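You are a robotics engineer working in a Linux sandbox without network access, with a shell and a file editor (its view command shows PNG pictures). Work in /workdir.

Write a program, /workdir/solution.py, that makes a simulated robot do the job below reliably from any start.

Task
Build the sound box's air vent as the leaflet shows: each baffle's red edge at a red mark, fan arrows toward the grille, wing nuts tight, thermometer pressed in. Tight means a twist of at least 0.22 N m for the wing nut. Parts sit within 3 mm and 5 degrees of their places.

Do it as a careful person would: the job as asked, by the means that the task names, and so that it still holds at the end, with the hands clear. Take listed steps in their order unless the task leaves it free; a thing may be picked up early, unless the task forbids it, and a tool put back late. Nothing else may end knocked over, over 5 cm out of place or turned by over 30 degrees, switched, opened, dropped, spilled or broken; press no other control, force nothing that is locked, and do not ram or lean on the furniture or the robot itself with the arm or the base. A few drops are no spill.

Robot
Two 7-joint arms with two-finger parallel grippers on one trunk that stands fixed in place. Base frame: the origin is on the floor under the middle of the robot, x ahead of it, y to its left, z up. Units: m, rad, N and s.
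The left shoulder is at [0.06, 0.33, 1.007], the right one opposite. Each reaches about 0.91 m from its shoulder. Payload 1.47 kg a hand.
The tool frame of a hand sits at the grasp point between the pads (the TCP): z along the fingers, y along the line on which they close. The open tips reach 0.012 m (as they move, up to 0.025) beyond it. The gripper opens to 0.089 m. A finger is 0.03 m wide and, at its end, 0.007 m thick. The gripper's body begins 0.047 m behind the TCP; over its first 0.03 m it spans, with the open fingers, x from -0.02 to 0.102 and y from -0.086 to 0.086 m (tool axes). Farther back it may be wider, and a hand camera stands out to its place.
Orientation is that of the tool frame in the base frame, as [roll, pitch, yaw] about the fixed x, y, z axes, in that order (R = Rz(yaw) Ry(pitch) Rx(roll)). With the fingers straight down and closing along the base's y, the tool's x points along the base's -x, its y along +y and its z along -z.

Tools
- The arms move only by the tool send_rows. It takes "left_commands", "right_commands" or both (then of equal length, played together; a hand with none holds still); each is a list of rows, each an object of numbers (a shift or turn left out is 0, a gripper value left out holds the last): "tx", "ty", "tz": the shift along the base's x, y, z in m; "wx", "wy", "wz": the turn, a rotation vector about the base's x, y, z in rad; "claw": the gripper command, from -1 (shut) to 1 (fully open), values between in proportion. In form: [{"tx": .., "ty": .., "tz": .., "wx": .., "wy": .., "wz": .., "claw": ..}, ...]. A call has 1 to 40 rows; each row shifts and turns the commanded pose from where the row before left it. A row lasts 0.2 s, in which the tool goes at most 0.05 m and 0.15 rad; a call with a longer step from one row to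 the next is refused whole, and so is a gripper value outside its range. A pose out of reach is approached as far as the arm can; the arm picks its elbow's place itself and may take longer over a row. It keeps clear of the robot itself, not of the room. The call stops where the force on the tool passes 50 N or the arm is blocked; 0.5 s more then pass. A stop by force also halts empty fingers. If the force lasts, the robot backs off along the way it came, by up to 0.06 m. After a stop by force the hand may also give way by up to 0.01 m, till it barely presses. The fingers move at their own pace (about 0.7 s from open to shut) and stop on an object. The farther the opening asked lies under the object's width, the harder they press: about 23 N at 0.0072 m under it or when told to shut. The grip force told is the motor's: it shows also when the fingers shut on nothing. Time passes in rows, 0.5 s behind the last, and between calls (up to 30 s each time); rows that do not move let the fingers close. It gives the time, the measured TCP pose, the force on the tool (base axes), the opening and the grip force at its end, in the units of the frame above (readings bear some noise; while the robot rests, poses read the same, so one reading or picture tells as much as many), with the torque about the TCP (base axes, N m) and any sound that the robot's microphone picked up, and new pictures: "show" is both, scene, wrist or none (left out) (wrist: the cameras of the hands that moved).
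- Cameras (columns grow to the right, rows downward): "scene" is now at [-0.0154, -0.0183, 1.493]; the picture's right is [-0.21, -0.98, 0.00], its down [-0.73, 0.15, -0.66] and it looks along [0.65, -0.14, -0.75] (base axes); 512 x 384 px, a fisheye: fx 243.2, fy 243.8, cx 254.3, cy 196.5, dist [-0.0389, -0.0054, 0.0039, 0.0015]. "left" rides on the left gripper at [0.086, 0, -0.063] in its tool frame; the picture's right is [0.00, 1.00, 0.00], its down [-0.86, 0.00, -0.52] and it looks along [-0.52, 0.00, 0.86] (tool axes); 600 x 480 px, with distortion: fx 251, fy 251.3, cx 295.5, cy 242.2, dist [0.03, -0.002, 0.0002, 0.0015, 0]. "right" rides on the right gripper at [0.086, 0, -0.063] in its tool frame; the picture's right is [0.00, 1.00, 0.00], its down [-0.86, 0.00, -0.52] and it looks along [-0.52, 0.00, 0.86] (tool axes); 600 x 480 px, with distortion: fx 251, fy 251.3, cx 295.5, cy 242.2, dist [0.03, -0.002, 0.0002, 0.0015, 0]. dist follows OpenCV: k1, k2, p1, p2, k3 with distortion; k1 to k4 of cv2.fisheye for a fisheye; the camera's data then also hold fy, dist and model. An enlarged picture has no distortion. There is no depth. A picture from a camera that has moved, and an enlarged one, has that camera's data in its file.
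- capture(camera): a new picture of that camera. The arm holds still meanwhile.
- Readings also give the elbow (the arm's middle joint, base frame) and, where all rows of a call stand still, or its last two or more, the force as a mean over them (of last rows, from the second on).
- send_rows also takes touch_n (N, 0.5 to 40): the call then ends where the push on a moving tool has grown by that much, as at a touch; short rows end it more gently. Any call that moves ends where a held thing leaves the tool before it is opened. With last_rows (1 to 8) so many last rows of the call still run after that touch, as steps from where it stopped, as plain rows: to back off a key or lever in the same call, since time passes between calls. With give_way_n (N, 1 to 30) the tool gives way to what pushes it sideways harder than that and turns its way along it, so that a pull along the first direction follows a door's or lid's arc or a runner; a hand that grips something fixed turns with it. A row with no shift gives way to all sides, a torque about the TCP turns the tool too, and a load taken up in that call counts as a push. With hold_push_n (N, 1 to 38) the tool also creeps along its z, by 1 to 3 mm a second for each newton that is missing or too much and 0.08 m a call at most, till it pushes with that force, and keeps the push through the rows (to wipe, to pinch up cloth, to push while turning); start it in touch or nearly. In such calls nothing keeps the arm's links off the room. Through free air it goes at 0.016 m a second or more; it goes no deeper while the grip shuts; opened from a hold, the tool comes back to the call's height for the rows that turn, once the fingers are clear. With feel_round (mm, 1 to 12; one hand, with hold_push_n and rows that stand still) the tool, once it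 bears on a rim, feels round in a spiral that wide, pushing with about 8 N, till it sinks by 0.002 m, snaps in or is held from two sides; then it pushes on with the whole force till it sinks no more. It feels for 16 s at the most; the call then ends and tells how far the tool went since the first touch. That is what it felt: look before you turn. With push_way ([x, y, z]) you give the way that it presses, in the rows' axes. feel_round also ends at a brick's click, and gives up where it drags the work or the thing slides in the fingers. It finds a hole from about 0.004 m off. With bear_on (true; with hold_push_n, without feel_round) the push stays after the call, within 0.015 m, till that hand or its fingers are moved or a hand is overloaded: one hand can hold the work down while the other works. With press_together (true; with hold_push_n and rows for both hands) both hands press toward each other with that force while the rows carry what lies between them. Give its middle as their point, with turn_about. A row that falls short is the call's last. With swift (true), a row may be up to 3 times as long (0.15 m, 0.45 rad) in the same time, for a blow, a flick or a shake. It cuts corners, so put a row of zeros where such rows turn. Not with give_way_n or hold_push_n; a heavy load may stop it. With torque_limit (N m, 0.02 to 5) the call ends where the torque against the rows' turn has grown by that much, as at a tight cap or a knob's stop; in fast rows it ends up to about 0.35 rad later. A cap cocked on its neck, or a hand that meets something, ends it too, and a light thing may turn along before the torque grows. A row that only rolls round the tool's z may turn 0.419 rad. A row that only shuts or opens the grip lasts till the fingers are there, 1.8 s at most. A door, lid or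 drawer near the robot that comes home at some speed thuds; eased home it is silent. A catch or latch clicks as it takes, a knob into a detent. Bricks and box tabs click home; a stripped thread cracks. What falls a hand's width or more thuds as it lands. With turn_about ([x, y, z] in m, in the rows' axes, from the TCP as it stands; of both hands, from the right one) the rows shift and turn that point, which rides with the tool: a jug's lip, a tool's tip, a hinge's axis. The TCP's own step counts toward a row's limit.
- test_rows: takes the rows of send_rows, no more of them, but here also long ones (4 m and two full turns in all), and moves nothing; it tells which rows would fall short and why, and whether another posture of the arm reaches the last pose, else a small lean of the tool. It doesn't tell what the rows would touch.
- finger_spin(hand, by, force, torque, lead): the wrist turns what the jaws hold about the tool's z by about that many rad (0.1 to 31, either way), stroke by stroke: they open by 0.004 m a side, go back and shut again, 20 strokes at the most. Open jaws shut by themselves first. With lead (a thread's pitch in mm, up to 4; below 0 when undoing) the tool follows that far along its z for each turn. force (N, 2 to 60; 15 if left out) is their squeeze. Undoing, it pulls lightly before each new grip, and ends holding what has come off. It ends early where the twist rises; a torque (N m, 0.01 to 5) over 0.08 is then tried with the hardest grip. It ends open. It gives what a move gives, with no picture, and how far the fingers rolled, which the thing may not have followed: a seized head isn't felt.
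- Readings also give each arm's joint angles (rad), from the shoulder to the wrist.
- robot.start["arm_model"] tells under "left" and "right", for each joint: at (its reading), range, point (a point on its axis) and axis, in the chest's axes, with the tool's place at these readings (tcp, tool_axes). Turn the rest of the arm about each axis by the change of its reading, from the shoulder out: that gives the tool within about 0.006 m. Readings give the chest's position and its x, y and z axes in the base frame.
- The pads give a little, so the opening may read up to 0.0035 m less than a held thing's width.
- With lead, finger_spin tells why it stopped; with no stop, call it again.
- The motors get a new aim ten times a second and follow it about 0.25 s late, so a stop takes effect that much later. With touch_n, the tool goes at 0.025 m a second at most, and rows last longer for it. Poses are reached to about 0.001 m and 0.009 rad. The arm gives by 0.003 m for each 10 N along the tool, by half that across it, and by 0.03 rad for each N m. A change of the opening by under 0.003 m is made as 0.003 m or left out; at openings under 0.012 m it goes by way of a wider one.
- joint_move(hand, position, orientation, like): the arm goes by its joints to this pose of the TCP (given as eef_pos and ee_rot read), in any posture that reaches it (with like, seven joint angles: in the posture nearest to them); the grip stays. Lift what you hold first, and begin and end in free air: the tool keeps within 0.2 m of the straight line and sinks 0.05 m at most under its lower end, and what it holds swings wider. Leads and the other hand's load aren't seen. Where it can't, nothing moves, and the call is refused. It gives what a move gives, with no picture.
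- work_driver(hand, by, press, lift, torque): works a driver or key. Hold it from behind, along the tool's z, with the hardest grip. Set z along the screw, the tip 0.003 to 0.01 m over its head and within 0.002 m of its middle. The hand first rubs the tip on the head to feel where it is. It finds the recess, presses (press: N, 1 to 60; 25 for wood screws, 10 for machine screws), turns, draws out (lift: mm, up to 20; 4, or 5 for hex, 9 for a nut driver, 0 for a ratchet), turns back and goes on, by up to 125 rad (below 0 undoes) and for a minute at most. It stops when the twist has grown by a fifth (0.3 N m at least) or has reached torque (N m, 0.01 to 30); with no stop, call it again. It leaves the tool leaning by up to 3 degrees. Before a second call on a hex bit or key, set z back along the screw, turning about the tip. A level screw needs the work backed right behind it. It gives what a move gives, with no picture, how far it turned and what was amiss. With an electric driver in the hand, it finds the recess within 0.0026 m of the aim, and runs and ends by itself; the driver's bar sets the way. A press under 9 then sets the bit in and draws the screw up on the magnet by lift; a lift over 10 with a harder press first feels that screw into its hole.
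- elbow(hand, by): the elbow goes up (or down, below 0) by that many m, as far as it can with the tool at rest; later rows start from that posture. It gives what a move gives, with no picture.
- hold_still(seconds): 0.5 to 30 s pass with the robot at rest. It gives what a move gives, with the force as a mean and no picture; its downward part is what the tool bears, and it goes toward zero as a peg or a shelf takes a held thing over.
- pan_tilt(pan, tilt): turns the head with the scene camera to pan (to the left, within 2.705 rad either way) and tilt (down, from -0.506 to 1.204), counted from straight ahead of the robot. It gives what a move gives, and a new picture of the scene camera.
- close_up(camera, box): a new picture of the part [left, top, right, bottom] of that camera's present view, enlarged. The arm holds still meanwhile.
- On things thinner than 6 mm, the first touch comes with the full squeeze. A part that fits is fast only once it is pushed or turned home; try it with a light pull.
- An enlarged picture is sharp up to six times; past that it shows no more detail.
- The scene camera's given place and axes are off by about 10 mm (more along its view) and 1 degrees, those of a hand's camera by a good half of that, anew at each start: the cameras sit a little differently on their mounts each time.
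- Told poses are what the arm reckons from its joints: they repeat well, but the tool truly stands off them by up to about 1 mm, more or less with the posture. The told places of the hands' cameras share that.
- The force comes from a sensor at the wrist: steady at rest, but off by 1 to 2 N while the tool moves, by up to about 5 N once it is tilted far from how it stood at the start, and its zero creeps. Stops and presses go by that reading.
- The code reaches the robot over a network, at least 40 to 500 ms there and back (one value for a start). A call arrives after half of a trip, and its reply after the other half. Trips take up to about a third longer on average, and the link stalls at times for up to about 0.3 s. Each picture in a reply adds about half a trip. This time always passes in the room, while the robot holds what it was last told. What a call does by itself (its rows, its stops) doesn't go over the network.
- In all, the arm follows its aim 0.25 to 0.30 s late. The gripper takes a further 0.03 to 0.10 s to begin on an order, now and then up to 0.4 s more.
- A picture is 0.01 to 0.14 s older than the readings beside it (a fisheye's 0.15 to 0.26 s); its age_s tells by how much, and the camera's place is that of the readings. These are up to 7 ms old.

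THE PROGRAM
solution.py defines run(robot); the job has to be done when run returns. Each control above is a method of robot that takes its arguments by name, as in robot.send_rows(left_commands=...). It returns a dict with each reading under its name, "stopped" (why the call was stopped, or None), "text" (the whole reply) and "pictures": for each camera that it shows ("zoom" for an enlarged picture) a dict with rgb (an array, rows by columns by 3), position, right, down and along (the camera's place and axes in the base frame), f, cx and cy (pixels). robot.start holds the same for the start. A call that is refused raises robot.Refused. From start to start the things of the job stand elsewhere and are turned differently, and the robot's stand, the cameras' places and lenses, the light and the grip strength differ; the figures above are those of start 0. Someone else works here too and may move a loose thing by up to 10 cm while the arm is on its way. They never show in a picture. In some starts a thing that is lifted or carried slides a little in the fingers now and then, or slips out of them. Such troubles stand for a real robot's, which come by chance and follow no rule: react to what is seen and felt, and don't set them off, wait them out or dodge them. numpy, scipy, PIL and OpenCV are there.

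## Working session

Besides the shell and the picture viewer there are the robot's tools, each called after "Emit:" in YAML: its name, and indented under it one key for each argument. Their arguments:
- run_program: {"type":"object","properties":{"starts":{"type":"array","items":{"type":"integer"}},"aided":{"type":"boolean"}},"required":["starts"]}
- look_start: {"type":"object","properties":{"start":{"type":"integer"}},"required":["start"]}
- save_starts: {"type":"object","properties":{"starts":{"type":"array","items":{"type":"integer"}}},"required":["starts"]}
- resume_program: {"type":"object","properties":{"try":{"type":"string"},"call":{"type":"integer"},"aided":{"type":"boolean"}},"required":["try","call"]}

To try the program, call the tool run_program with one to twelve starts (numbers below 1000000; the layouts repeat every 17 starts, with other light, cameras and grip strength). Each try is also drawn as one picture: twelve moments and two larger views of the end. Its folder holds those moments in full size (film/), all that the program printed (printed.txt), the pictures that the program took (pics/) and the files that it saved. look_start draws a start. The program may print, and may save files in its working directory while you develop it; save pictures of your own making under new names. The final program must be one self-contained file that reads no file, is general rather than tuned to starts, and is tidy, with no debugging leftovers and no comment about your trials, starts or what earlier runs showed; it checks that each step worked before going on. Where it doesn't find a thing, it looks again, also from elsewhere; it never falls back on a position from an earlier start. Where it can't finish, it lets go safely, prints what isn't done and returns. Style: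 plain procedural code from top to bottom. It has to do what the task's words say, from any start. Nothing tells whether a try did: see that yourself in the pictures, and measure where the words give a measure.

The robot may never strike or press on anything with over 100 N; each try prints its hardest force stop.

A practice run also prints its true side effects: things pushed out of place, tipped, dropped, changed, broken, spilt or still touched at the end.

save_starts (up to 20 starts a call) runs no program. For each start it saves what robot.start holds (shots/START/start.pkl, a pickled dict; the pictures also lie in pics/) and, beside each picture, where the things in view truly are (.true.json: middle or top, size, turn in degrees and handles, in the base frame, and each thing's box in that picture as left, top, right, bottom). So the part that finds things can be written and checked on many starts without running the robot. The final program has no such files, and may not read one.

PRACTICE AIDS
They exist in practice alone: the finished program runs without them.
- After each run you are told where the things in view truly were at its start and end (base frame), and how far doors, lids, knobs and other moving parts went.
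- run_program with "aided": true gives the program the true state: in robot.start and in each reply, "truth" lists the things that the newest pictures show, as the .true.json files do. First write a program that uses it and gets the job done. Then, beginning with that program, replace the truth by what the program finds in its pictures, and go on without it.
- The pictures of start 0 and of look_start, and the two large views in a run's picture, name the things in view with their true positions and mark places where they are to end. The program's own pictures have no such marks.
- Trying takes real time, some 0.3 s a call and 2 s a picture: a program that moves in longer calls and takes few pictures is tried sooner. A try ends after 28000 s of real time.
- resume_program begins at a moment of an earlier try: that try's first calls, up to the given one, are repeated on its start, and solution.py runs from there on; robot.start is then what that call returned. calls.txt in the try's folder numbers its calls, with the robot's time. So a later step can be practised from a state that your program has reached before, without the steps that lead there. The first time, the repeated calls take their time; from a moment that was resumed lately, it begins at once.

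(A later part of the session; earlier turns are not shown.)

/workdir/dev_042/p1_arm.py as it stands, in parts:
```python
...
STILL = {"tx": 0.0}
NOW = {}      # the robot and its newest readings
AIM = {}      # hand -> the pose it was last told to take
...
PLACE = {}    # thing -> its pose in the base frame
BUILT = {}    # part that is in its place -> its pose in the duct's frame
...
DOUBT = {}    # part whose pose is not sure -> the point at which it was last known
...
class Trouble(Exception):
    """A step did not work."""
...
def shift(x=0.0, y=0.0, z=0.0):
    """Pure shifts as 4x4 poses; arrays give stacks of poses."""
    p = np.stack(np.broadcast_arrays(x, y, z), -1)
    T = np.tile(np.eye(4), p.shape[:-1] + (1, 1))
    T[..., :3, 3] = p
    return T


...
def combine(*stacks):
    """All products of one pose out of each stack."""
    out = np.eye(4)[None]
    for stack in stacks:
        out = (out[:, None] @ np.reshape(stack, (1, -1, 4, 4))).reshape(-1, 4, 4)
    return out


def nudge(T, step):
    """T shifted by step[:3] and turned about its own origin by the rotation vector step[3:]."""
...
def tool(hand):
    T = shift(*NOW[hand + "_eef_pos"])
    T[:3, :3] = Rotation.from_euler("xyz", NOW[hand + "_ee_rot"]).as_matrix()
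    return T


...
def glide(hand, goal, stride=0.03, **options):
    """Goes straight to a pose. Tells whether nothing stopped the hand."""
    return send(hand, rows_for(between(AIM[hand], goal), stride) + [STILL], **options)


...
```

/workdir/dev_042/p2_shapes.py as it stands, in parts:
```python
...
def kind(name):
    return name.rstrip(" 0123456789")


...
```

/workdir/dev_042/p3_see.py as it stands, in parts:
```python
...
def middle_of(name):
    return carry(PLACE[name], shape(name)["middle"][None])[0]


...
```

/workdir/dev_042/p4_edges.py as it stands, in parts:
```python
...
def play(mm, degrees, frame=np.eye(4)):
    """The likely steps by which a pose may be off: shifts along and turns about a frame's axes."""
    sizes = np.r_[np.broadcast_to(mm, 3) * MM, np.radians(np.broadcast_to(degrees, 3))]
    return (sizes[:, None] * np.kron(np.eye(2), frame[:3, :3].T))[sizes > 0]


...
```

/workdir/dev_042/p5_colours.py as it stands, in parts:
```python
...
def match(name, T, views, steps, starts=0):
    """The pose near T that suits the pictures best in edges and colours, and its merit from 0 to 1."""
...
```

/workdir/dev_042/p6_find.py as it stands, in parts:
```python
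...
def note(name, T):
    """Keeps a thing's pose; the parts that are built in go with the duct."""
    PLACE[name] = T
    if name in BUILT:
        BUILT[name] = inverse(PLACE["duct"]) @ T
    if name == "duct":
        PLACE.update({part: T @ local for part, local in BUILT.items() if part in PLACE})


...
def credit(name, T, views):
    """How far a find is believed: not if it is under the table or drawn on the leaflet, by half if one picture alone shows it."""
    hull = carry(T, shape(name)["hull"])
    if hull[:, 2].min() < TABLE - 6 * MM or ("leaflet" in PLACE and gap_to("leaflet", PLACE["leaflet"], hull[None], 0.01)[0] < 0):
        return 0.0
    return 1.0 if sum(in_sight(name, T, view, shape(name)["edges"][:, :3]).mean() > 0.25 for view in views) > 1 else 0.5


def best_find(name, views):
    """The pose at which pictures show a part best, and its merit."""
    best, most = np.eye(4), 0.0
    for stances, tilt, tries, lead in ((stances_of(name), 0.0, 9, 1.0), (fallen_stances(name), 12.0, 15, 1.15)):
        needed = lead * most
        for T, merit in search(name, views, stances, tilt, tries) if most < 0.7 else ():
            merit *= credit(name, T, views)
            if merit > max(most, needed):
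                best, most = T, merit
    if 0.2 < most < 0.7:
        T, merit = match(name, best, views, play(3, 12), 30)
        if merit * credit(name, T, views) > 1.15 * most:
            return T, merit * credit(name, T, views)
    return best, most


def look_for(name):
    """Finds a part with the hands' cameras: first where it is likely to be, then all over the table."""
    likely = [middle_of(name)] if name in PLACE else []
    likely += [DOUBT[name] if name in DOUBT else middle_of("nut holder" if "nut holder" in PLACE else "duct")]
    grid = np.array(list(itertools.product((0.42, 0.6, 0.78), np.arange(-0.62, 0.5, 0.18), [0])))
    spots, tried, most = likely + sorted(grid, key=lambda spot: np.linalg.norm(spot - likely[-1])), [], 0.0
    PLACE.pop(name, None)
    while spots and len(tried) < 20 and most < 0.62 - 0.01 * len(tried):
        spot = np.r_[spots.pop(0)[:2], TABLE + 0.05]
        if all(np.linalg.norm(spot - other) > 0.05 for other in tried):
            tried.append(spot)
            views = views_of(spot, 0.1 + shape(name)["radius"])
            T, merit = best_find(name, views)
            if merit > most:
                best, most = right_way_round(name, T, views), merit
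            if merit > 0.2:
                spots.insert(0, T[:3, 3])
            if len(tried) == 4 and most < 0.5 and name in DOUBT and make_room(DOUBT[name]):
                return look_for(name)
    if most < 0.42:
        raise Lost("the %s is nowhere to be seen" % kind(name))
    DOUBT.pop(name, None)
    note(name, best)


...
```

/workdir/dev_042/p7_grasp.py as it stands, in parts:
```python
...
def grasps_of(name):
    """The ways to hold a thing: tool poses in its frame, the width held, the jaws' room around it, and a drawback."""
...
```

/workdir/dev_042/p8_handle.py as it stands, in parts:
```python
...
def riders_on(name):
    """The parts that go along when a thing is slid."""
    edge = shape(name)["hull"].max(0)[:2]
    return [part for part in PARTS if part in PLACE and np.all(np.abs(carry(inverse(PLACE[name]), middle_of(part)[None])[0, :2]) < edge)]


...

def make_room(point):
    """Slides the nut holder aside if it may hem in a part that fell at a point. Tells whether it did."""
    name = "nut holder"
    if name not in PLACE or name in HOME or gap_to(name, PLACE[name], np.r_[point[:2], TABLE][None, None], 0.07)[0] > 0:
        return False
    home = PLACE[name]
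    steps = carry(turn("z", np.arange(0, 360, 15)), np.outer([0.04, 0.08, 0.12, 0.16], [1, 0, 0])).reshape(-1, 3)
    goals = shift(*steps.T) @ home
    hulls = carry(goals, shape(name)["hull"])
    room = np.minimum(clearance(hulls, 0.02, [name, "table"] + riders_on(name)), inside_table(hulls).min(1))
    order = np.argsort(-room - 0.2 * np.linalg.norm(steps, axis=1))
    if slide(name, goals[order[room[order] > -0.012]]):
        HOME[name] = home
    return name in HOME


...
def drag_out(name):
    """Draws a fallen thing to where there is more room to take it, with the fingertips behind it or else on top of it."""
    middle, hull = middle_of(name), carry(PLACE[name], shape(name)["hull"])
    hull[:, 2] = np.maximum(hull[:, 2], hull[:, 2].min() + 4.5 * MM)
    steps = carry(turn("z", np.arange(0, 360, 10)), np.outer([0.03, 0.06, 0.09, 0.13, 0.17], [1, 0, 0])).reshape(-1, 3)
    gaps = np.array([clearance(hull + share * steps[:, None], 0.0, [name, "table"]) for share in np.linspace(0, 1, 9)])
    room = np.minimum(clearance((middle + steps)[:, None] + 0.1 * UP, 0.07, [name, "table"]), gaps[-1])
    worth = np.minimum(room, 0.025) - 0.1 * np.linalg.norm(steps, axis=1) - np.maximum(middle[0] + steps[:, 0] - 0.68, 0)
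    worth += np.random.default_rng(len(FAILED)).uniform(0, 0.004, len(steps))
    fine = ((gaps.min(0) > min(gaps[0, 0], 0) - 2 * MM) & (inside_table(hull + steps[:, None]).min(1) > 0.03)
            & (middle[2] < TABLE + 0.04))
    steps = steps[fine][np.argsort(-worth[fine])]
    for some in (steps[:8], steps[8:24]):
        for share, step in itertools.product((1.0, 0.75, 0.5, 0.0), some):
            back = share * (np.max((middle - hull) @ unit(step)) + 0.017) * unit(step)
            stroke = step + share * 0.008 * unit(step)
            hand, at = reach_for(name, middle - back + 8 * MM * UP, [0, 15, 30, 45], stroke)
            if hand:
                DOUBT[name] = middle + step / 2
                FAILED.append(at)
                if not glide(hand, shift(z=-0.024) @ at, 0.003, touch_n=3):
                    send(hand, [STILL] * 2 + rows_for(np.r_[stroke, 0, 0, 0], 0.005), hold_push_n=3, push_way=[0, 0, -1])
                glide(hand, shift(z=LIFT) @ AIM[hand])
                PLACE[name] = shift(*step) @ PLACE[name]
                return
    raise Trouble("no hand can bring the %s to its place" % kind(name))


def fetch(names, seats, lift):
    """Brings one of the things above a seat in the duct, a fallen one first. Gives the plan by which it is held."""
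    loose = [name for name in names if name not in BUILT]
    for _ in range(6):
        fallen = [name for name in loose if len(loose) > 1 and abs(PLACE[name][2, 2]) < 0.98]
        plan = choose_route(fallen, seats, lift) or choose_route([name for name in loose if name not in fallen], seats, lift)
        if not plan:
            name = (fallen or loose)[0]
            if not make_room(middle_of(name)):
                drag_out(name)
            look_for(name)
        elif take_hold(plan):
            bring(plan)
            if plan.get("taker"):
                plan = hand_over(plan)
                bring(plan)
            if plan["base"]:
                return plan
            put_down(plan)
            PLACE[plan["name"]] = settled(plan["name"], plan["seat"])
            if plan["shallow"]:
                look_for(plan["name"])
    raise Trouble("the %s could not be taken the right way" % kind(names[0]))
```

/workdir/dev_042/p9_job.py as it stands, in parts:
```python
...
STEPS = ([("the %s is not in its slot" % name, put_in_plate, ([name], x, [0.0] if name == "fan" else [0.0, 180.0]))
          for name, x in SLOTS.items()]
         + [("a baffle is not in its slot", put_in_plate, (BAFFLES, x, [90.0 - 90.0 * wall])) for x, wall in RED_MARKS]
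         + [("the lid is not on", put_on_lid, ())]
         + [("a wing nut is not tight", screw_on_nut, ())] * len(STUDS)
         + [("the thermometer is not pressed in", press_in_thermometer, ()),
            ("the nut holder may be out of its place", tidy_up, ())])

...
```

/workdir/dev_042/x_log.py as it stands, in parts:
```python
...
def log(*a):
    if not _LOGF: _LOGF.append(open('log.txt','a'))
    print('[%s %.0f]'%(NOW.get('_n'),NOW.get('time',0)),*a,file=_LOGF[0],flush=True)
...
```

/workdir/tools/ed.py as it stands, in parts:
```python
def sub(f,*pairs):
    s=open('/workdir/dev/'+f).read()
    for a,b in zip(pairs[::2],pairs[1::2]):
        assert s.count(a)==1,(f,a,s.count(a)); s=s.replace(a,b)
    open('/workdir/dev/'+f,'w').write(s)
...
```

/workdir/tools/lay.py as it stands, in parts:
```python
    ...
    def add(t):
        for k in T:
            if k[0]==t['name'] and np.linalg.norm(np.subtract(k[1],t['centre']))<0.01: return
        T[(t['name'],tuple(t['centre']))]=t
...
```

View /workdir/pics/m.png

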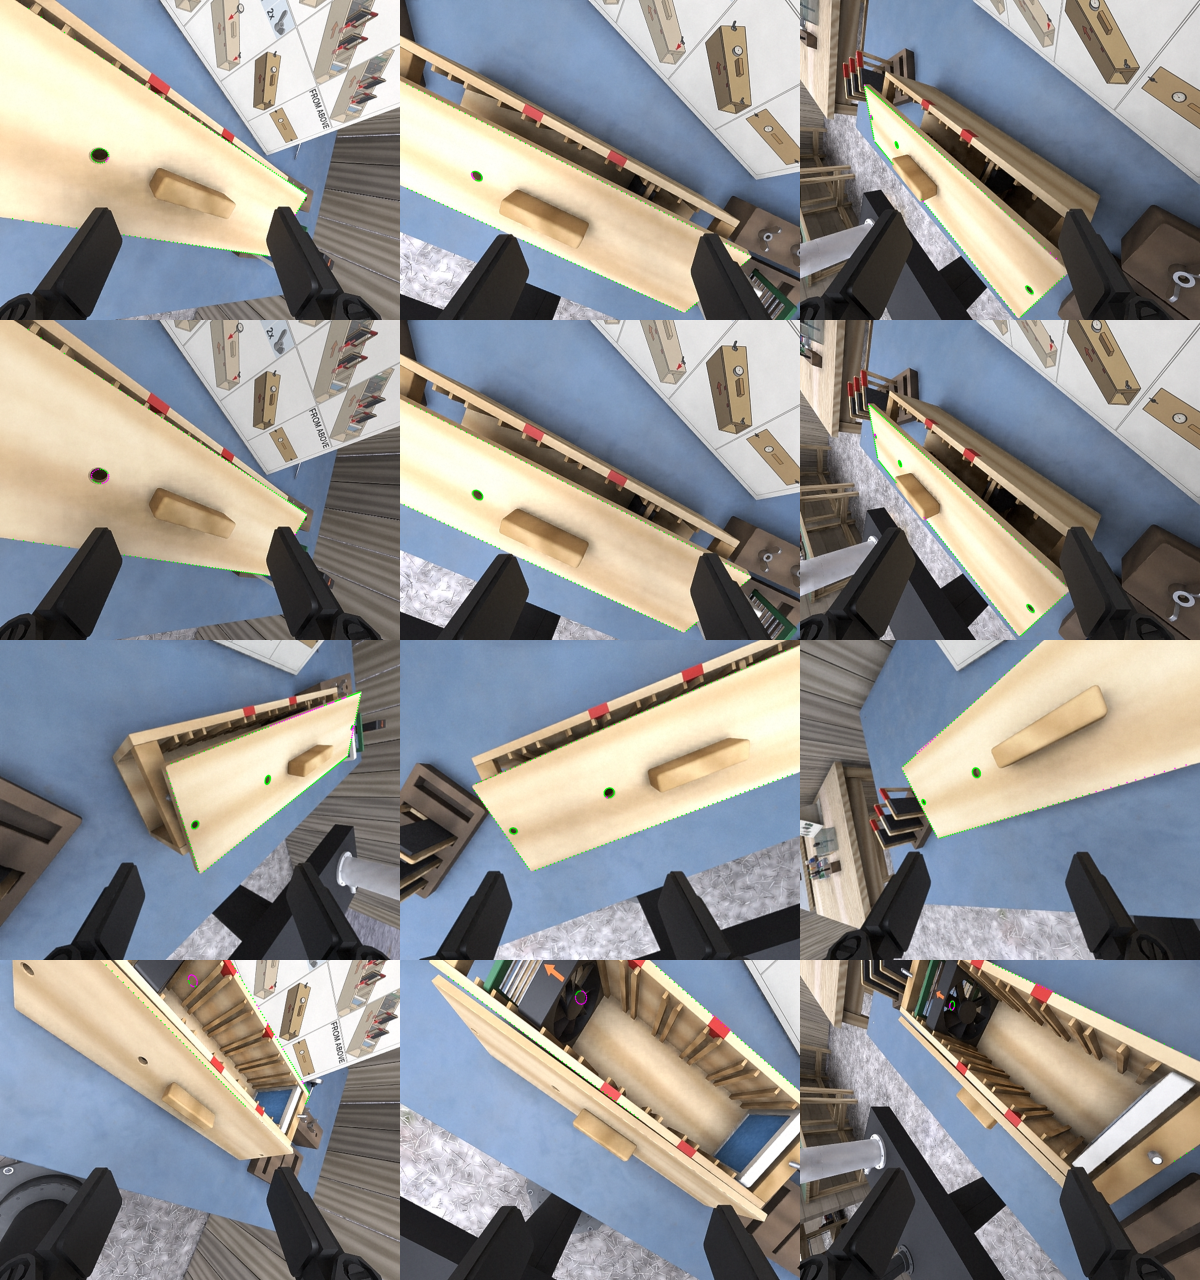

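```bash
cd /workdir && python - <<'EOF'
import sys; sys.path.insert(0,'tools')
from ed import *
sub('p6_find.py', '''    if 0.2 < most < 0.7:
        T, merit = match(name, best''', '''    if name == "lid" and most < 0.7:    # colours do not tell a lid that fell on the duct from the duct
        T, merit = match(name, PLACE["duct"] @ shift(z=0.105), views, play((20, 25, 10), (12, 3, 6), PLACE["duct"]), 40)
        if merit * credit(name, T, views) > 0.7:
            return T, merit
    if 0.2 < most < 0.7:
        T, merit = match(name, best''')
EOF
for r in $(grep -l "dropped thermo" runs/040_*/log.txt); do echo == $r; grep -A400 "dropped thermo" $r | grep -v "  \. " | cut -c1-170 | head -24; done; cat dev/x_drop.py
```

```text
== runs/040_start4/log.txt
[786 2070] RESULT dropped thermometer [0.56  0.006 0.962]
[786 2070] TROUBLE injected drop
[801 2084] fit follow duct [('s', 801)] share 0.91 d (0.1 0.7 0.2 | 0.0 -0.3 0.3) ERR(-0.8 1.1 0.0 yaw 1 tilt 0/0)
[801 2084] fit follow leaflet [('s', 801)] share 0.70 d (0.2 -0.1 -0.0 | 0.0 -0.0 -0.0) 
[801 2084] fit follow nut holder [('s', 801)] share 0.89 d (0.1 -0.0 -0.1 | 0.0 -0.0 -0.0) 
[801 2084] fit follow rack 1 [('s', 801)] share 0.94 d (0.0 -0.0 0.0 | 0.0 -0.1 -0.0) 
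[801 2084] fit follow rack 2 [('s', 801)] share 0.91 d (0.0 -0.0 -0.0 | -0.0 -0.0 0.0) 
[801 2084] fit follow baffle 1 [('s', 801)] share 0.86 d (-0.1 -0.1 0.0 | -0.0 0.0 0.0) ERR(-3.3 0.2 -0.5 yaw 0 tilt 0/0)
[801 2084] fit follow baffle 3 [('s', 801)] share 0.80 d (-0.0 -0.0 0.0 | -0.1 0.0 -0.2) ERR(-3.2 -0.3 -1.2 yaw 1 tilt 1/0)
[801 2084] fit follow baffle 4 [('s', 801)] share 0.74 d (0.1 -0.0 0.0 | -0.0 0.0 -0.0) ERR(-2.7 0.1 -1.1 yaw 1 tilt 1/0)
[801 2084] SEARCH thermometer [801] ['0.26', '0.23', '0.20'] (595.5 -392.9 751.5 | 72.7 -0.0 -14.1) ERR(-73.8 -356.4 -10.3 yaw 34 tilt 73/92) 2.2s
[801 2084] fit follow duct [('s', 801)] share 0.91 d (-0.1 0.0 0.1 | 0.0 -0.0 0.0) ERR(-0.9 1.1 0.1 yaw 1 tilt 0/0)
[801 2084] fit follow leaflet [('s', 801)] share 0.70 d (0.0 -0.0 -0.0 | 0.0 -0.0 0.0) 
[801 2084] fit follow nut holder [('s', 801)] share 0.89 d (0.1 -0.0 -0.1 | 0.0 0.0 -0.0) 
[801 2084] fit follow rack 1 [('s', 801)] share 0.94 d (0.0 0.0 -0.0 | 0.0 0.0 0.0) 
[801 2084] fit follow rack 2 [('s', 801)] share 0.91 d (0.0 -0.0 -0.0 | -0.0 -0.0 0.0) 
[801 2084] fit follow baffle 1 [('s', 801)] share 0.86 d (-0.0 -0.0 0.0 | 0.0 0.0 -0.0) ERR(-3.4 0.2 -0.5 yaw 0 tilt 0/0)
[801 2084] fit follow baffle 3 [('s', 801)] share 0.80 d (-0.0 -0.0 0.0 | -0.0 0.0 0.0) ERR(-3.2 -0.4 -1.2 yaw 1 tilt 1/0)
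[801 2084] fit follow baffle 4 [('s', 801)] share 0.74 d (-0.1 0.0 0.0 | 0.0 0.0 -0.1) ERR(-2.8 0.1 -1.1 yaw 1 tilt 2/0)
[801 2084] fit follow thermometer [('s', 801)] share 0.27 d (0.3 -6.3 0.0 | 0.0 -0.0 0.3) ERR(-73.6 -362.6 -10.2 yaw 34 tilt 73/92)
[801 2084] FOLLOW thermometer False
[801 2084] SEARCH thermometer [801] ['0.26', '0.23', '0.20'] (595.6 -392.9 751.5 | 72.7 -0.0 -14.1) ERR(-73.8 -356.4 -10.3 yaw 34 tilt 73/92) 4.4s
[812 2119] SEARCH thermometer [806, 809, 812] ['0.47', '0.46', '0.46'] (695.8 20.7 750.1 | 91.1 -0.0 145.4) ERR(0.1 -0.4 -1.2 yaw 13 tilt 91/92) 6.4s
[812 2119] SEARCH thermometer [806, 809, 812] ['0.51', '0.50', '0.50'] (695.8 20.5 749.7 | -92.7 54.6 -36.9) ERR(0.1 -0.6 -1.4 yaw 11 tilt 92/92) 9.0s
== runs/040_start9/log.txt
[2156 5288] RESULT dropped thermometer [0.648 0.023 0.986]
[2156 5288] TROUBLE injected drop
[2171 5302] fit follow duct [('s', 2171)] share 0.98 d (0.4 -0.3 0.1 | 0.0 -0.1 -0.1) ERR(-0.4 -0.3 0.1 yaw -0 tilt 0/0)
[2171 5302] fit follow leaflet [('s', 2171)] share 0.69 d (0.0 -0.0 0.0 | 0.0 -0.0 0.0) 
[2171 5302] fit follow nut holder [('s', 2171)] share 0.96 d (0.1 -0.1 -0.1 | 0.0 -0.0 0.1) 
[2171 5302] fit follow rack 1 [('s', 2171)] share 0.96 d (0.0 -0.0 -0.0 | 0.0 -0.0 0.0) 
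[2171 5302] fit follow rack 2 [('s', 2171)] share 0.79 d (-0.0 0.1 0.0 | 0.0 0.0 0.0) 
[2171 5302] fit follow baffle 1 [('s', 2171)] share 0.83 d (-0.0 0.0 -0.0 | 0.0 0.0 0.1) ERR(-0.8 -0.6 -1.1 yaw 0 tilt 1/0)
[2171 5302] fit follow baffle 2 [('s', 2171)] share 0.84 d (0.0 0.0 -0.0 | -0.0 0.0 0.0) ERR(-0.8 -0.1 -1.1 yaw 0 tilt 1/0)
[2171 5302] fit follow baffle 3 [('s', 2171)] share 0.84 d (-0.0 -0.0 -0.0 | 0.0 -0.0 0.0) ERR(-1.6 -0.3 -1.4 yaw 0 tilt 1/0)
[2171 5302] SEARCH thermometer [2171] ['0.23', '0.23', '0.21'] (690.9 -341.0 751.4 | 72.7 0.0 -15.8) ERR(1891.5 -3417.6 729.6 yaw 13 tilt 73/73) 4.9s
[2171 5302] fit follow duct [('s', 2171)] share 0.98 d (-0.1 -0.0 0.0 | 0.0 0.0 0.0) ERR(-0.5 -0.3 0.1 yaw -0 tilt 0/0)
[2171 5302] fit follow leaflet [('s', 2171)] share 0.69 d (-0.0 -0.0 0.0 | 0.0 -0.0 0.0) 
[2171 5302] fit follow nut holder [('s', 2171)] share 0.96 d (0.1 -0.0 -0.1 | 0.0 0.0 0.0) 
[2171 5302] fit follow rack 1 [('s', 2171)] share 0.96 d (0.0 -0.0 -0.0 | -0.0 0.0 -0.0) 
[2171 5302] fit follow rack 2 [('s', 2171)] share 0.79 d (-0.0 0.0 -0.0 | 0.0 0.0 0.0) 
[2171 5302] fit follow baffle 1 [('s', 2171)] share 0.82 d (0.0 0.0 -0.0 | 0.0 0.0 0.0) ERR(-0.8 -0.5 -1.1 yaw 0 tilt 1/0)
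[2171 5302] fit follow baffle 2 [('s', 2171)] share 0.84 d (-0.0 -0.0 -0.0 | -0.0 0.0 0.0) ERR(-0.8 -0.1 -1.1 yaw 0 tilt 1/0)
[2171 5302] fit follow baffle 3 [('s', 2171)] share 0.84 d (0.0 0.0 -0.0 | 0.0 -0.0 -0.0) ERR(-1.6 -0.3 -1.4 yaw 0 tilt 1/0)
[2171 5302] fit follow thermometer [('s', 2171)] share 0.24 d (-0.1 -0.0 -0.0 | 0.0 -0.0 -0.1) ERR(1891.4 -3417.7 729.6 yaw 13 tilt 73/73)
[2171 5302] FOLLOW thermometer False
[2171 5302] SEARCH thermometer [2171] ['0.23', '0.23', '0.22'] (690.9 -341.0 751.4 | 72.7 0.0 -15.8) ERR(1891.5 -3417.6 729.6 yaw 13 tilt 73/73) 3.2s
[2185 5354] SEARCH thermometer [2178, 2182, 2185] ['0.14', '0.14', '0.11'] (670.9 341.2 750.9 | 91.0 -0.0 58.6) ERR(1834.8 -2748.6 739.5 yaw 88 tilt 91/73) 6.4s
[2185 5354] SEARCH thermometer [2178, 2182, 2185] ['0.13', '0.10', '0.08'] (653.1 282.5 767.0 | 79.2 -42.4 0.6) ERR(1848.9 -2792.0 750.4 yaw 30 tilt 82/73) 8.4s

_D={'done':set()}
_bring=bring;_jm=joint_move;_persist=persist
def bring(plan):
    k=kind(plan['name'])
    if plan['base'] and k not in _D['done']:
        rng=np.random.default_rng([len(_D['done']),int(abs(NOW['time'])*100)%100000])
        a,b=tool(plan['hand'])[:2,3],hand_pose(plan)[:2,3]
        _D['arm']=(a,rng.uniform(.03,.9)*np.linalg.norm(b-a)-.03,plan)
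    try: _bring(plan)
    finally: _D.pop('arm',0)
def joint_move(hand,end):
    if 'arm' in _D and hand in HELD:
        a,d,plan=_D['arm'];Q=np.linspace(joints(hand),end,40);L=forward(hand,Q)[0][:,:3,3]
        i=np.flatnonzero(np.linalg.norm(L[:-3,:2]-a,axis=1)>=d)
        if len(i):
            i=i[0];_D.pop('arm');_D['done'].add(kind(plan['name']))
            if i>1: swing(hand,Q[i])
            v=dict(zip(ROW,(unit(L[min(i+6,39)]-L[i])*min(.022,np.linalg.norm(L[-1]-L[i])/3)).tolist()))
            call('send_rows',**{hand+'_commands':[v,v,dict(v,claw=(plan['width']+.008)/.0444-1),v]})
            AIM[hand]=tool(hand);call('send_rows',**{hand+'_commands':[{'tz':.02}]*2+[{'claw':-1.}]});AIM[hand]=tool(hand)
            log('RESULT dropped',plan['name'],L[i].round(3));raise Trouble('injected drop')
    return _jm(hand,end)
def persist(step,a,tries=4):
    ok=_persist(step,a,tries);log('RESULT step',a,'OK' if ok else 'LOST')
    if not ok:
        try: empty_hands()
        except Trouble: HELD.clear()
        n=NOW.get('_last');DOUBT.clear()
        if n in PARTS: PARTS.remove(n)
        if n in THINGS: THINGS.remove(n)
        return n!='lid'
    return True
_th=take_hold
def take_hold(plan):
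    if plan['name'] in PARTS: NOW['_last']=plan['name']
    return _th(plan)
STEPS[:]=[STEPS[3],STEPS[7]]
class _Out(BaseException): pass
_c2=call;_run=run
def call(control,**a):
    if _time.time()-_T0>2500: raise _Out
    return _c2(control,**a)
def run(robot):
    try: _run(robot)
    except _Out: print('time cap')
```

```bash
cd /workdir && grep -A2000 "dropped thermo" runs/040_start4/log.txt | grep "PLAN\|TROUBLE\|DRAG\|SLIDE\|RESULT\|follow thermometer \[('[lr]\|LOWER" | cut -c1-170 | head -30; sed -n 108,220p dev/p7_grasp.py
```

```text
[786 2070] RESULT dropped thermometer [0.56  0.006 0.962]
[786 2070] TROUBLE injected drop
[837 2210] TROUBLE no hand can bring the thermometer to its place
[934 2523] TROUBLE no hand can bring the thermometer to its place
[1016 2780] TROUBLE no hand can bring the thermometer to its place
[1075 3015] TROUBLE no hand can bring the thermometer to its place
[1121 3149] TROUBLE no hand can bring the thermometer to its place
[1168 3288] TROUBLE no hand can bring the thermometer to its place
[1168 3288] RESULT step () LOST
[1168 3288] RESULT step () OK

def best_option(options):
    """The option for which the arm has the easiest postures at both ends, or None."""
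    best = None
    for plan in options[:80]:
        if best and plan["cost"] + 0.3 > best["cost"]:
            break
        ends = [posture_for(plan["hand"], waypoints(T @ plan["grasp"], back, lift)) for T, back, lift in
                ((plan["from"], APPROACH, LIFT), (pose_of(plan["base"]) @ plan["seat"], RETREAT, plan["lift"]))]
        if all(ends) and (not best or plan["cost"] + ends[0][1] + ends[1][1] < best["cost"]):
            best = dict(plan, cost=plan["cost"] + ends[0][1] + ends[1][1])
    return best


def open_spots(name):
    """Spots on the table with room for a thing, the handiest first."""
    spots = np.array(list(itertools.product(np.arange(0.3, 0.7, 0.02), np.arange(-0.72, 0.61, 0.04), [TABLE])))
    room = np.minimum(clearance(spots[:, None] + 0.01 * UP, 0.06, [name, "table"]), inside_table(spots) - 0.06)
    worth = room - 0.15 * np.linalg.norm(spots - [0.42, 0, TABLE], axis=1)
    return best_by_place(shift(*spots[room > -0.02].T), worth[room > -0.02], 0.12, 1)


def resting_places(name):
    """Spot by spot, the poses in which a thing can be gripped anew: in its rack, in the air, on the table or on the lid."""
    for rack in ("rack 1", "rack 2"):
        if kind(name) in PLATES and rack in PLACE:
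            if np.all(np.abs((inverse(PLACE[rack]) @ PLACE[name])[:3, 3] - [0, 0, 0.051]) < [0.1, 0.01, 0.003]):
                yield [PLACE[name] @ turn("z", 180.0)]
    if kind(name) in PLATES:
        yield combine(shift(*MEETING), turn("z", [90.0, -90.0]), turn("y", [45.0, -45.0]), turn("x", np.arange(0, 360, 90)))
        yield combine(shift(*MEETING), turn("z", [0.0, 180.0]), turn("x", np.arange(0, 360, 45)))
    if kind(name) in ("baffle", "grille"):
        return
    stance = shift(z=-shape(name)["hull"][:, 2].min())
    if name == "thermometer":
        stance = shift(z=21.7 * MM) @ turn("x", 81.0) @ turn("z", np.arange(0, 360, 30))
    for spot in open_spots(name)[:25 if kind(name) in PLATES else 4]:
        yield combine(spot, turn("z", np.arange(0, 360, 30)), stance)
    rocking = shift(z=3 * MM) @ turn("x", [25.0, -25.0]) if PLACE[name][2, 2] < 0.5 else np.eye(4)
    for x, y in itertools.product((-0.14, 0.14), (0.025, -0.025)) if name in NUTS else ():
        yield combine(PLACE["duct"], shift(x, y, 0.114), turn("z", np.arange(0, 360, 30)), rocking)


def pose_of(base):
    return PLACE[base] if base else np.eye(4)


def settled(name, T):
    """The pose that a thing takes once it is let go: a nut rocks upright, the thermometer's tip sinks to the table."""
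    if kind(name) not in RESTING_TILT:
        return T
    angle = np.radians(RESTING_TILT[kind(name)]) - np.arccos(min(T[2, 2], 1.0))
    return nudge(T, np.r_[0, 0, 0, angle * unit(np.cross(UP, T[:3, 2]))])


def can_meet(plan, onward):
    """Whether two hands, each coming from its own side, have room to hold a thing together."""
    balls = []
    for one, T in ((plan, plan["seat"] @ plan["grasp"]), (onward, onward["from"] @ onward["grasp"])):
        if T[1, 2] * SIDE[one["hand"]] > -0.2 or plan["hand"] == onward["hand"]:
            return False
        points, radii = hand_balls(one["width"] + one["room"])
        balls += [carry(T, points), radii]
    return (np.linalg.norm(balls[0][:, None] - balls[2], axis=2) - balls[1][:, None] - balls[3]).min() > 8 * MM


def routes_by(name, rests, seats, lift):
    """A few plans that take a thing to one of the resting poses, from which it can be taken to a seat."""
    options, plans = grasp_options(name, PLACE[name], None, rests, LIFT), []
    in_air = np.allclose(rests[0][:3, 3], MEETING)
    if in_air:
        options = [option for option in options if (option["seat"] @ option["grasp"])[1, 2] * SIDE[option["hand"]] < -0.5]
    while options and len(plans) < 4:
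        rest_pose = options[0]["seat"]
        plan = best_option([option for option in options if np.array_equal(option["seat"], rest_pose)])
        options = [option for option in options if not np.array_equal(option["seat"], rest_pose)]
        further = grasp_options(name, settled(name, rest_pose), "duct", seats, lift) if plan else []
        onward = best_option([option for option in further if not in_air or can_meet(plan, option)])
        if onward:
            plans.append(dict(plan, cost=plan["cost"] + onward["cost"], taker=onward if in_air else None))
    return plans


def lift_out(name):
    """A plan that takes a nut, by whatever the fingers get hold of, from a tight or far spot to an open one."""
    hub, headings = (PLACE[name] @ shift(z=7 * MM))[:3, 3], turn("z", np.arange(0, 360, 10))
    corners = [shift(y=-inset * MM) @ turn("x", lean) @ shift(y=15 * MM)
               for inset, lean in itertools.product((3, 8, 13, 18, 24), range(0, 46, 7)) if inset * np.tan(np.radians(lean)) < 6.1]
    tips = combine(shift(*(hub - 3 * MM * UP)), headings, corners, pointing_down(np.array([90.0, -90.0])))
    points, radii = hand_balls(0.014)
    grasps = inverse(PLACE[name]) @ tips[clearance(carry(tips @ shift(z=-fingertip(0.014)), points), radii, [name]) > 0]
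    needed = 2 * np.abs(carry(inverse(grasps), shape(name)["edges"][:, :3])[..., 1]).max(1)
    ways = [(grasps[needed < width] @ shift(z=-fingertip(width)), width, 4 * MM, SHALLOW) for width in (0.03, 0.037, 0.046)]
    toppling = turn("x", [25.0, -25.0]) if PLACE[name][2, 2] < -0.9 else np.eye(4)
    seats = combine(open_spots(name)[:1], headings[::6], shift(*(7 * MM * UP - hub)), PLACE[name], toppling)
    plan = best_option(grasp_options(name, PLACE[name], None, seats, LIFT, ways))
    return plan and dict(plan, anyhow=True)


def choose_route(names, seats, lift):
    """A plan for one of the things: straight to a seat in the duct or, where that is awkward, to a resting place."""
    plans = list(filter(None, [best_option(grasp_options(name, PLACE[name], "duct", seats, lift)) for name in names]))
    for name in names if all(plan["cost"] > 4 for plan in plans) else ():
        for rests in resting_places(name):
            found = routes_by(name, rests, seats, lift)
            plans += found
            if found and (len(plans) > 3 or kind(name) in PLATES):
                break
    if not plans and set(names) & set(NUTS):
        return lift_out(names[0])
    return min(plans, key=lambda plan: plan["cost"], default=None)
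```

```bash
cd /workdir && python - <<'EOF'
import sys; sys.path.insert(0,'tools')
from ed import *
sub('p7_grasp.py', '''    if name == "duct":
        return [(combine(shift(8''', '''    if name == "duct" and "lid" in BUILT:
        return [(BUILT["lid"] @ grasps, *sizes) for grasps, *sizes in grasps_of("lid")]
    if name == "duct":
        return [(combine(shift(8''')
sub('p8_handle.py', '''def make_room(point):
    """Slides the nut holder aside if it may hem in a part that fell at a point. Tells whether it did."""
    name = "nut holder"
''', '''def make_room(name, point):
    """Slides the nut holder or the duct aside if it may hem in a part that fell at a point. Tells whether it did."""
''', '''    raise Trouble("no hand can bring the %s to its place" % kind(name))''', '''    if name in riders_on("duct") or not make_room("duct", middle):
        raise Trouble("no hand can bring the %s to its place" % kind(name))''',
'make_room(middle_of(name))', 'make_room("nut holder", middle_of(name))')
sub('p6_find.py', 'make_room(DOUBT[name])', 'make_room("nut holder", DOUBT[name])')
sub('p9_job.py', '"the nut holder may be out of its place"', '"what was slid aside may not be back in its place"')
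EOF
grep -n "closed duct" -B3 -A8 dev/p2_shapes.py | head -60
cat > dev/x_back.py <<'EOF'

_D={'done':set()}
_bring=bring
def bring(plan):
    _bring(plan)
    k=kind(plan['name']);hand=plan['hand']
    if plan['base'] and k in ('lid','thermometer') and k not in _D['done']:
        _D['done'].add(k)
        rng=np.random.default_rng(int(abs(NOW['time'])*100)%100000)
        away=PLACE['duct'][:3,1]*np.sign(PLACE['duct'][0,1])
        step=away*(rng.uniform(-.035,.02) if k=='lid' else rng.uniform(.055,.07))+PLACE['duct'][:3,0]*rng.uniform(-.015,.015)
        glide(hand,nudge(AIM[hand],np.r_[step,0,0,rng.uniform(-.08,.08)]))
        call('send_rows',**{hand+'_commands':[dict(claw=(plan['width']+.012)/.0444-1),STILL]})
        call('send_rows',**{hand+'_commands':[{'tz':.02}]*2+[{'claw':-1.}]});AIM[hand]=tool(hand)
        log('RESULT dropped',plan['name'],step.round(3));raise Trouble('injected drop')
_persist=persist
def persist(step,a,tries=4):
    ok=_persist(step,a,tries);log('RESULT step',a,'OK' if ok else 'LOST');return ok
STEPS[:]=[STEPS[7],STEPS[10],STEPS[11]]
class _Out(BaseException): pass
_c2=call;_run=run
def call(control,**a):
    if _time.time()-_T0>1900: raise _Out
    return _c2(control,**a)
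def run(robot):
    try: _run(robot)
    except _Out: print('time cap')
EOF
tools/mk.sh dev/x_log.py dev/x_back.py
```

```text
135-            add_patch(parts, [x - 10, 48 * s, 105], [x + 10, 57 * s, 105], Z, "red", 5)
136-            for e in (10, -10):
137-                add_line(parts, [x + e, 48 * s, 105], [x + e, 57 * s, 105], Z, pitch=1.2, trim=1)
138:    elif what in ("lid", "closed duct"):
139-        top = 9 if what == "lid" else 114
140-        add_box(parts, [-35, -9, top], [35, 9, top + 24], trim=99)
141-        add_box(parts, [-197, -57, 0], [197, 57, top], trim=999)
142-        add_patch(parts, [-197, -57, top], [197, 57, top], Z, "wood", 12)
143-        add_ring(parts, THERMOMETER_HOLE, top, 5.15, 1, False, 24)
144-        for s in (1, -1):
145-            add_line(parts, [-197, 57 * s, top], [197, 57 * s, top], Z, pitch=5, trim=3)
146-            add_line(parts, [197 * s, -57, top], [197 * s, 57, top], Z, trim=3)
```

Emit:
run_program:
  starts: [4,2,7,12]
  aided: true

```text
start 4: the program ran to its end; ended at 1191 s after 490 calls; force stops 0; side effects: none; picture: runs/044_start4/film.png
truly, at the start (base frame, m): plywood duct middle [0.599, 0.008, 0.79], turned -93.0 degrees; green grille middle [0.53, -0.33, 0.781], turned -90.0 degrees; fan middle [0.506, -0.53, 0.776], turned -11.0 degrees; baffle board middle [0.579, 0.445, 0.781], turned -61.0 degrees; baffle board middle [0.603, 0.401, 0.781], turned -61.0 degrees; baffle board middle [0.628, 0.357, 0.781], turned -61.0 degrees; baffle board middle [0.652, 0.313, 0.781], turned -61.0 degrees; dust filter middle [0.53, -0.27, 0.781], turned -90.0 degrees; duct lid middle [0.452, 0.003, 0.746], turned -91.0 degrees; wing nut middle [0.641, -0.266, 0.799], turned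 1.0 degrees; wing nut middle [0.641, -0.321, 0.799], turned 1.0 degrees; dial thermometer middle [0.784, -0.374, 0.742], turned 119.0 degrees; baffle holder middle [0.616, 0.379, 0.741], turned -61.0 degrees; fan holder middle [0.53, -0.335, 0.741], turned -90.0 degrees
truly, at the end (base frame, m): plywood duct middle [0.6, 0.009, 0.79], turned -93.0 degrees; green grille middle [0.53, -0.33, 0.781], turned -90.0 degrees; fan middle [0.506, -0.53, 0.776], turned -11.0 degrees; baffle board middle [0.579, 0.445, 0.781], turned -61.0 degrees; baffle board middle [0.603, 0.401, 0.781], turned -61.0 degrees; baffle board middle [0.628, 0.357, 0.781], turned -61.0 degrees; baffle board middle [0.652, 0.313, 0.781], turned -61.0 degrees; dust filter middle [0.53, -0.27, 0.781], turned -90.0 degrees; duct lid middle [0.599, 0.008, 0.851], turned -93.0 degrees; wing nut middle [0.641, -0.266, 0.799], turned 1.0 degrees; wing nut middle [0.641, -0.321, 0.799], turned 1.0 degrees; dial thermometer middle [0.451, 0.032, 0.742], turned -141.0 degrees
Trouble: injected drop
Trouble: injected drop
Trouble: the thermometer does not go down into its place
Trouble: the thermometer does not go down into its place
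time cap

start 2: the program ran to its end; ended at 676 s after 310 calls; force stops 0; side effects: none; picture: runs/044_start2/film.png
truly, at the start (base frame, m): plywood duct middle [0.645, -0.036, 0.79], turned -104.0 degrees; green grille middle [0.522, -0.385, 0.781], turned -95.0 degrees; fan middle [0.516, -0.45, 0.78], turned 85.0 degrees; baffle board middle [0.548, 0.39, 0.781], turned -114.0 degrees; baffle board middle [0.528, 0.344, 0.781], turned -114.0 degrees; baffle board middle [0.508, 0.299, 0.781], turned -114.0 degrees; baffle board middle [0.488, 0.253, 0.781], turned -114.0 degrees; dust filter middle [0.528, -0.326, 0.781], turned -95.0 degrees; duct lid middle [0.435, -0.01, 0.746], turned -90.0 degrees; wing nut middle [0.65, -0.37, 0.799], turned -6.0 degrees; dial thermometer middle [0.8, -0.312, 0.742], turned 174.0 degrees; baffle holder middle [0.518, 0.321, 0.741], turned -114.0 degrees
truly, at the end (base frame, m): plywood duct middle [0.645, -0.037, 0.79], turned -104.0 degrees; green grille middle [0.522, -0.385, 0.781], turned -95.0 degrees; fan middle [0.516, -0.45, 0.78], turned 85.0 degrees; baffle board middle [0.548, 0.39, 0.781], turned -114.0 degrees; baffle board middle [0.528, 0.344, 0.781], turned -114.0 degrees; baffle board middle [0.508, 0.299, 0.781], turned -114.0 degrees; baffle board middle [0.488, 0.253, 0.781], turned -114.0 degrees; dust filter middle [0.528, -0.326, 0.781], turned -95.0 degrees; duct lid middle [0.645, -0.038, 0.851], turned -104.0 degrees; wing nut middle [0.657, -0.315, 0.799], turned -6.0 degrees; wing nut middle [0.65, -0.37, 0.799], turned -6.0 degrees; dial thermometer middle [0.665, 0.04, 0.823], turned 138.0 degrees; fan holder middle [0.522, -0.39, 0.741], turned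 -95.0 degrees
Trouble: injected drop
Trouble: injected drop
The air vent is built.

start 7: the program ran to its end; ended at 848 s after 327 calls; force stops 0; side effects: none; picture: runs/044_start7/film.png
truly, at the start (base frame, m): plywood duct middle [0.62, -0.136, 0.79], turned -103.0 degrees; green grille middle [0.458, -0.48, 0.781], turned -82.0 degrees; fan middle [0.677, -0.651, 0.776], turned 8.0 degrees; baffle board middle [0.484, 0.281, 0.781], turned -59.0 degrees; baffle board middle [0.51, 0.238, 0.781], turned -59.0 degrees; baffle board middle [0.535, 0.195, 0.781], turned -59.0 degrees; baffle board middle [0.561, 0.152, 0.781], turned -59.0 degrees; dust filter middle [0.45, -0.421, 0.781], turned -82.0 degrees; duct lid middle [0.444, -0.117, 0.746], turned -91.0 degrees; wing nut middle [0.588, -0.41, 0.799], turned 6.0 degrees; wing nut middle [0.594, -0.465, 0.799], turned 6.0 degrees; dial thermometer middle [0.6, -0.525, 0.773], turned -84.0 degrees; baffle holder middle [0.522, 0.217, 0.741], turned -59.0 degrees
truly, at the end (base frame, m): plywood duct middle [0.62, -0.135, 0.79], turned -103.0 degrees; green grille middle [0.458, -0.48, 0.781], turned -82.0 degrees; fan middle [0.677, -0.651, 0.776], turned 8.0 degrees; baffle board middle [0.484, 0.281, 0.781], turned -59.0 degrees; baffle board middle [0.51, 0.238, 0.781], turned -59.0 degrees; baffle board middle [0.535, 0.195, 0.781], turned -59.0 degrees; baffle board middle [0.561, 0.152, 0.781], turned -59.0 degrees; dust filter middle [0.45, -0.421, 0.781], turned -82.0 degrees; duct lid middle [0.621, -0.135, 0.851], turned -103.0 degrees; wing nut middle [0.588, -0.41, 0.799], turned 6.0 degrees; wing nut middle [0.594, -0.465, 0.799], turned 6.0 degrees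; dial thermometer middle [0.639, -0.057, 0.823], turned 145.0 degrees; fan holder middle [0.459, -0.485, 0.741], turned -82.0 degrees; wing nut holder middle [0.594, -0.47, 0.762], turned -84.0 degrees
Trouble: injected drop
Trouble: injected drop
The air vent is built.

start 12: the program ran to its end; ended at 1299 s after 456 calls; force stops 0; side effects: none; picture: runs/044_start12/film.png
truly, at the start (base frame, m): plywood duct middle [0.63, -0.056, 0.79], turned -92.0 degrees; green grille middle [0.546, -0.385, 0.781], turned -88.0 degrees; fan middle [0.43, -0.358, 0.776], turned -161.0 degrees; baffle board middle [0.571, 0.369, 0.781], turned -92.0 degrees; baffle board middle [0.569, 0.319, 0.781], turned -92.0 degrees; baffle board middle [0.567, 0.269, 0.781], turned -92.0 degrees; baffle board middle [0.565, 0.219, 0.781], turned -92.0 degrees; dust filter middle [0.544, -0.325, 0.781], turned -88.0 degrees; duct lid middle [0.484, -0.027, 0.746], turned -88.0 degrees; wing nut middle [0.667, -0.312, 0.799], turned 21.0 degrees; wing nut middle [0.687, -0.363, 0.799], turned 21.0 degrees; dial thermometer middle [0.73, -0.474, 0.742], turned 108.0 degrees; baffle holder middle [0.568, 0.294, 0.741], turned -92.0 degrees; fan holder middle [0.546, -0.39, 0.741], turned -88.0 degrees; wing nut holder middle [0.688, -0.367, 0.762], turned -69.0 degrees
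truly, at the end (base frame, m): plywood duct middle [0.63, -0.056, 0.79], turned -92.0 degrees; green grille middle [0.546, -0.385, 0.781], turned -88.0 degrees; fan middle [0.43, -0.358, 0.776], turned -161.0 degrees; baffle board middle [0.571, 0.369, 0.781], turned -92.0 degrees; baffle board middle [0.569, 0.319, 0.781], turned -92.0 degrees; baffle board middle [0.567, 0.269, 0.781], turned -92.0 degrees; baffle board middle [0.565, 0.219, 0.781], turned -92.0 degrees; dust filter middle [0.544, -0.325, 0.781], turned -88.0 degrees; duct lid middle [0.63, -0.057, 0.851], turned -92.0 degrees; wing nut middle [0.667, -0.312, 0.799], turned 21.0 degrees; wing nut middle [0.687, -0.363, 0.799], turned 21.0 degrees; dial thermometer middle [0.753, -0.091, 0.752], turned 84.0 degrees; leaflet middle [0.945, -0.044, 0.863], turned -89.0 degrees; wing nut holder middle [0.688, -0.367, 0.762], turned -69.0 degrees; fan holder middle [0.546, -0.39, 0.741], turned -88.0 degrees
Trouble: injected drop
Trouble: injected drop
time cap
```

```bash
cd /workdir; for r in runs/044_*; do echo == $r; grep "PLAN\|TROUBLE\|DRAG\|SLIDE\|RESULT\|best_find lid\|LOWER" $r/log.txt | cut -c1-150 | head -26; done
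```

```text
== runs/044_start12
[77 181] PLAN  lid right to duct cost 0.2 grasp (-0.0 -0.0 36.5 | 180.0 0.0 180.0) 0.1s
[95 221] RESULT dropped lid [-0.018  0.005  0.   ]
[95 221] TROUBLE injected drop
[122 287] fit best_find lid [('r', 116), ('r', 119), ('r', 122)] share 0.89 d (-22.0 6.2 9.5 | -0.9 -15.0 2.5) ERR(-0.5 -0.2 0.5 yaw 0 tilt 15/15)
[122 287] PLAN  lid right to duct cost 0.3 grasp (-0.0 -0.0 36.5 | 180.0 0.0 180.0) 0.1s
[142 336] LOWER lid 0.0
[145 340] RESULT step () OK
[145 340] PLAN  thermometer right to None cost 2.2 grasp (0.0 36.0 -0.0 | 90.0 0.0 0.0) 6.0s
[164 388] LOWER thermometer 10.6
[166 392] PLAN  thermometer left to duct cost 1.4 grasp (0.0 10.3 12.3 | -180.0 -40.0 -90.0) 1.7s
[189 436] RESULT dropped thermometer [ 0.064  0.002 -0.   ]
[189 436] TROUBLE injected drop
[288 776] DRAG thermometer (-5.2 -29.5 0.0 | 0.0 0.0 0.0)
[400 1132] DRAG thermometer (0.0 -30.0 0.0 | 0.0 0.0 0.0)
[434 1238] DRAG thermometer (-5.2 -29.5 0.0 | 0.0 0.0 0.0)
== runs/044_start2
[82 175] PLAN  lid right to duct cost 0.2 grasp (-2.2 0.0 37.7 | 180.0 -5.0 0.0) 0.1s
[102 213] RESULT dropped lid [-0.025  0.002  0.   ]
[102 213] TROUBLE injected drop
[129 270] fit best_find lid [('r', 123), ('r', 126), ('r', 129)] share 0.99 d (-30.7 2.5 7.3 | -3.9 -14.8 0.5) ERR(0.1 -0.3 0.2 yaw 0 tilt 15/15)
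[129 270] PLAN  lid right to duct cost 0.3 grasp (-2.2 0.0 37.7 | 180.0 -5.0 0.0) 0.1s
[149 320] LOWER lid 0.4
[152 323] RESULT step () OK
[152 323] PLAN  thermometer right to duct cost 2.4 grasp (5.1 14.1 5.5 | -180.0 -70.0 -110.0) 0.5s
[172 361] RESULT dropped thermometer [ 0.063 -0.001 -0.   ]
[172 361] TROUBLE injected drop
[214 485] SLIDE duct True (0.8 158.0 -0.4 | -0.2 0.1 -0.0)
[214 485] DRAG thermometer (0.0 0.0 0.0 | 0.0 0.0 0.0)
[228 505] PLAN  thermometer right to None cost 5.2 grasp (15.0 -8.7 -44.0 | -0.0 60.0 150.0) 8.4s
[249 562] LOWER thermometer -0.8
[251 565] PLAN  thermometer left to duct cost 1.6 grasp (13.0 -4.7 8.0 | 180.0 -60.0 160.0) 1.5s
[277 613] LOWER thermometer -2.0
[292 640] RESULT step () OK
[304 665] SLIDE duct True (0.1 -159.5 -0.1 | 0.1 0.1 -0.5)
[304 665] RESULT step () OK
== runs/044_start4
[77 186] PLAN  lid left to duct cost 0.2 grasp (-0.0 -0.0 36.5 | 180.0 0.0 180.0) 0.1s
[95 227] RESULT dropped lid [ 0.004 -0.007  0.   ]
[95 227] TROUBLE injected drop
[122 289] fit best_find lid [('l', 116), ('l', 119), ('l', 122)] share 0.74 d (1.8 -4.6 14.9 | 0.6 15.1 -1.5) ERR(-10.6 3.9 2.9 yaw -2 tilt 15/15)
[122 289] PLAN  lid right to duct cost 0.8 grasp (-10.6 0.0 40.5 | 180.0 -25.0 0.0) 0.1s
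[132 334] PLAN  lid right to duct cost 1.0 grasp (-10.6 0.0 40.5 | 180.0 -25.0 0.0) 0.1s
[151 363] LOWER lid -0.8
[154 366] RESULT step () OK
[154 366] PLAN  thermometer right to None cost 2.5 grasp (0.0 15.8 -2.8 | -0.0 -80.0 90.0) 11.4s
[173 417] LOWER thermometer -0.7
[175 420] PLAN  thermometer left to duct cost 1.7 grasp (-2.4 13.6 8.0 | 180.0 -60.0 -80.0) 2.9s
[199 463] RESULT dropped thermometer [ 0.065  0.004 -0.   ]
[199 463] TROUBLE injected drop
[226 524] PLAN  thermometer left to None cost 5.6 grasp (-15.3 0.0 -46.9 | -0.0 -50.0 180.0) 8.1s
[251 586] LOWER thermometer -2.8
[253 589] PLAN  thermometer left to duct cost 1.8 grasp (-13.6 -2.4 8.0 | 180.0 -60.0 10.0) 1.6s
[277 638] LOWER thermometer 42.5
[284 652] LOWER thermometer 38.8
[291 668] LOWER thermometer 35.3
[298 683] LOWER thermometer 43.2
[305 698] LOWER thermometer 40.4
[312 714] LOWER thermometer 47.4
[319 730] LOWER thermometer 46.6
[326 749] LOWER thermometer 13.3
[327 751] TROUBLE the thermometer does not go down into its place
[335 769] LOWER thermometer -0.2
== runs/044_start7
[77 194] PLAN  lid right to duct cost 0.2 grasp (-0.0 -0.0 36.5 | 180.0 0.0 180.0) 0.1s
[94 234] RESULT dropped lid [-0.028 -0.006  0.   ]
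[94 234] TROUBLE injected drop
[121 296] fit best_find lid [('r', 115), ('r', 118), ('r', 121)] share 0.87 d (-34.7 -2.5 5.8 | -3.2 -14.7 -1.2) ERR(0.0 -0.3 -0.3 yaw 0 tilt 15/15)
[121 296] PLAN  lid right to duct cost 0.3 grasp (0.0 0.0 36.5 | 180.0 0.0 0.0) 0.1s
[141 356] LOWER lid -0.1
[144 360] RESULT step () OK
[144 360] PLAN  thermometer right to duct cost 0.3 grasp (-2.8 0.0 15.8 | 180.0 -10.0 -0.0) 0.8s
[162 393] RESULT dropped thermometer [ 0.06  -0.009 -0.   ]
[162 393] TROUBLE injected drop
[264 681] PLAN  thermometer left to None cost 2.3 grasp (0.0 36.0 -0.0 | 90.0 0.0 0.0) 12.0s
[282 752] LOWER thermometer -2.1
[284 756] PLAN  thermometer left to duct cost 1.4 grasp (-2.1 12.1 10.3 | 180.0 -50.0 -80.0) 2.2s
[306 805] LOWER thermometer -3.4
[322 839] RESULT step () OK
[322 839] RESULT step () OK
```

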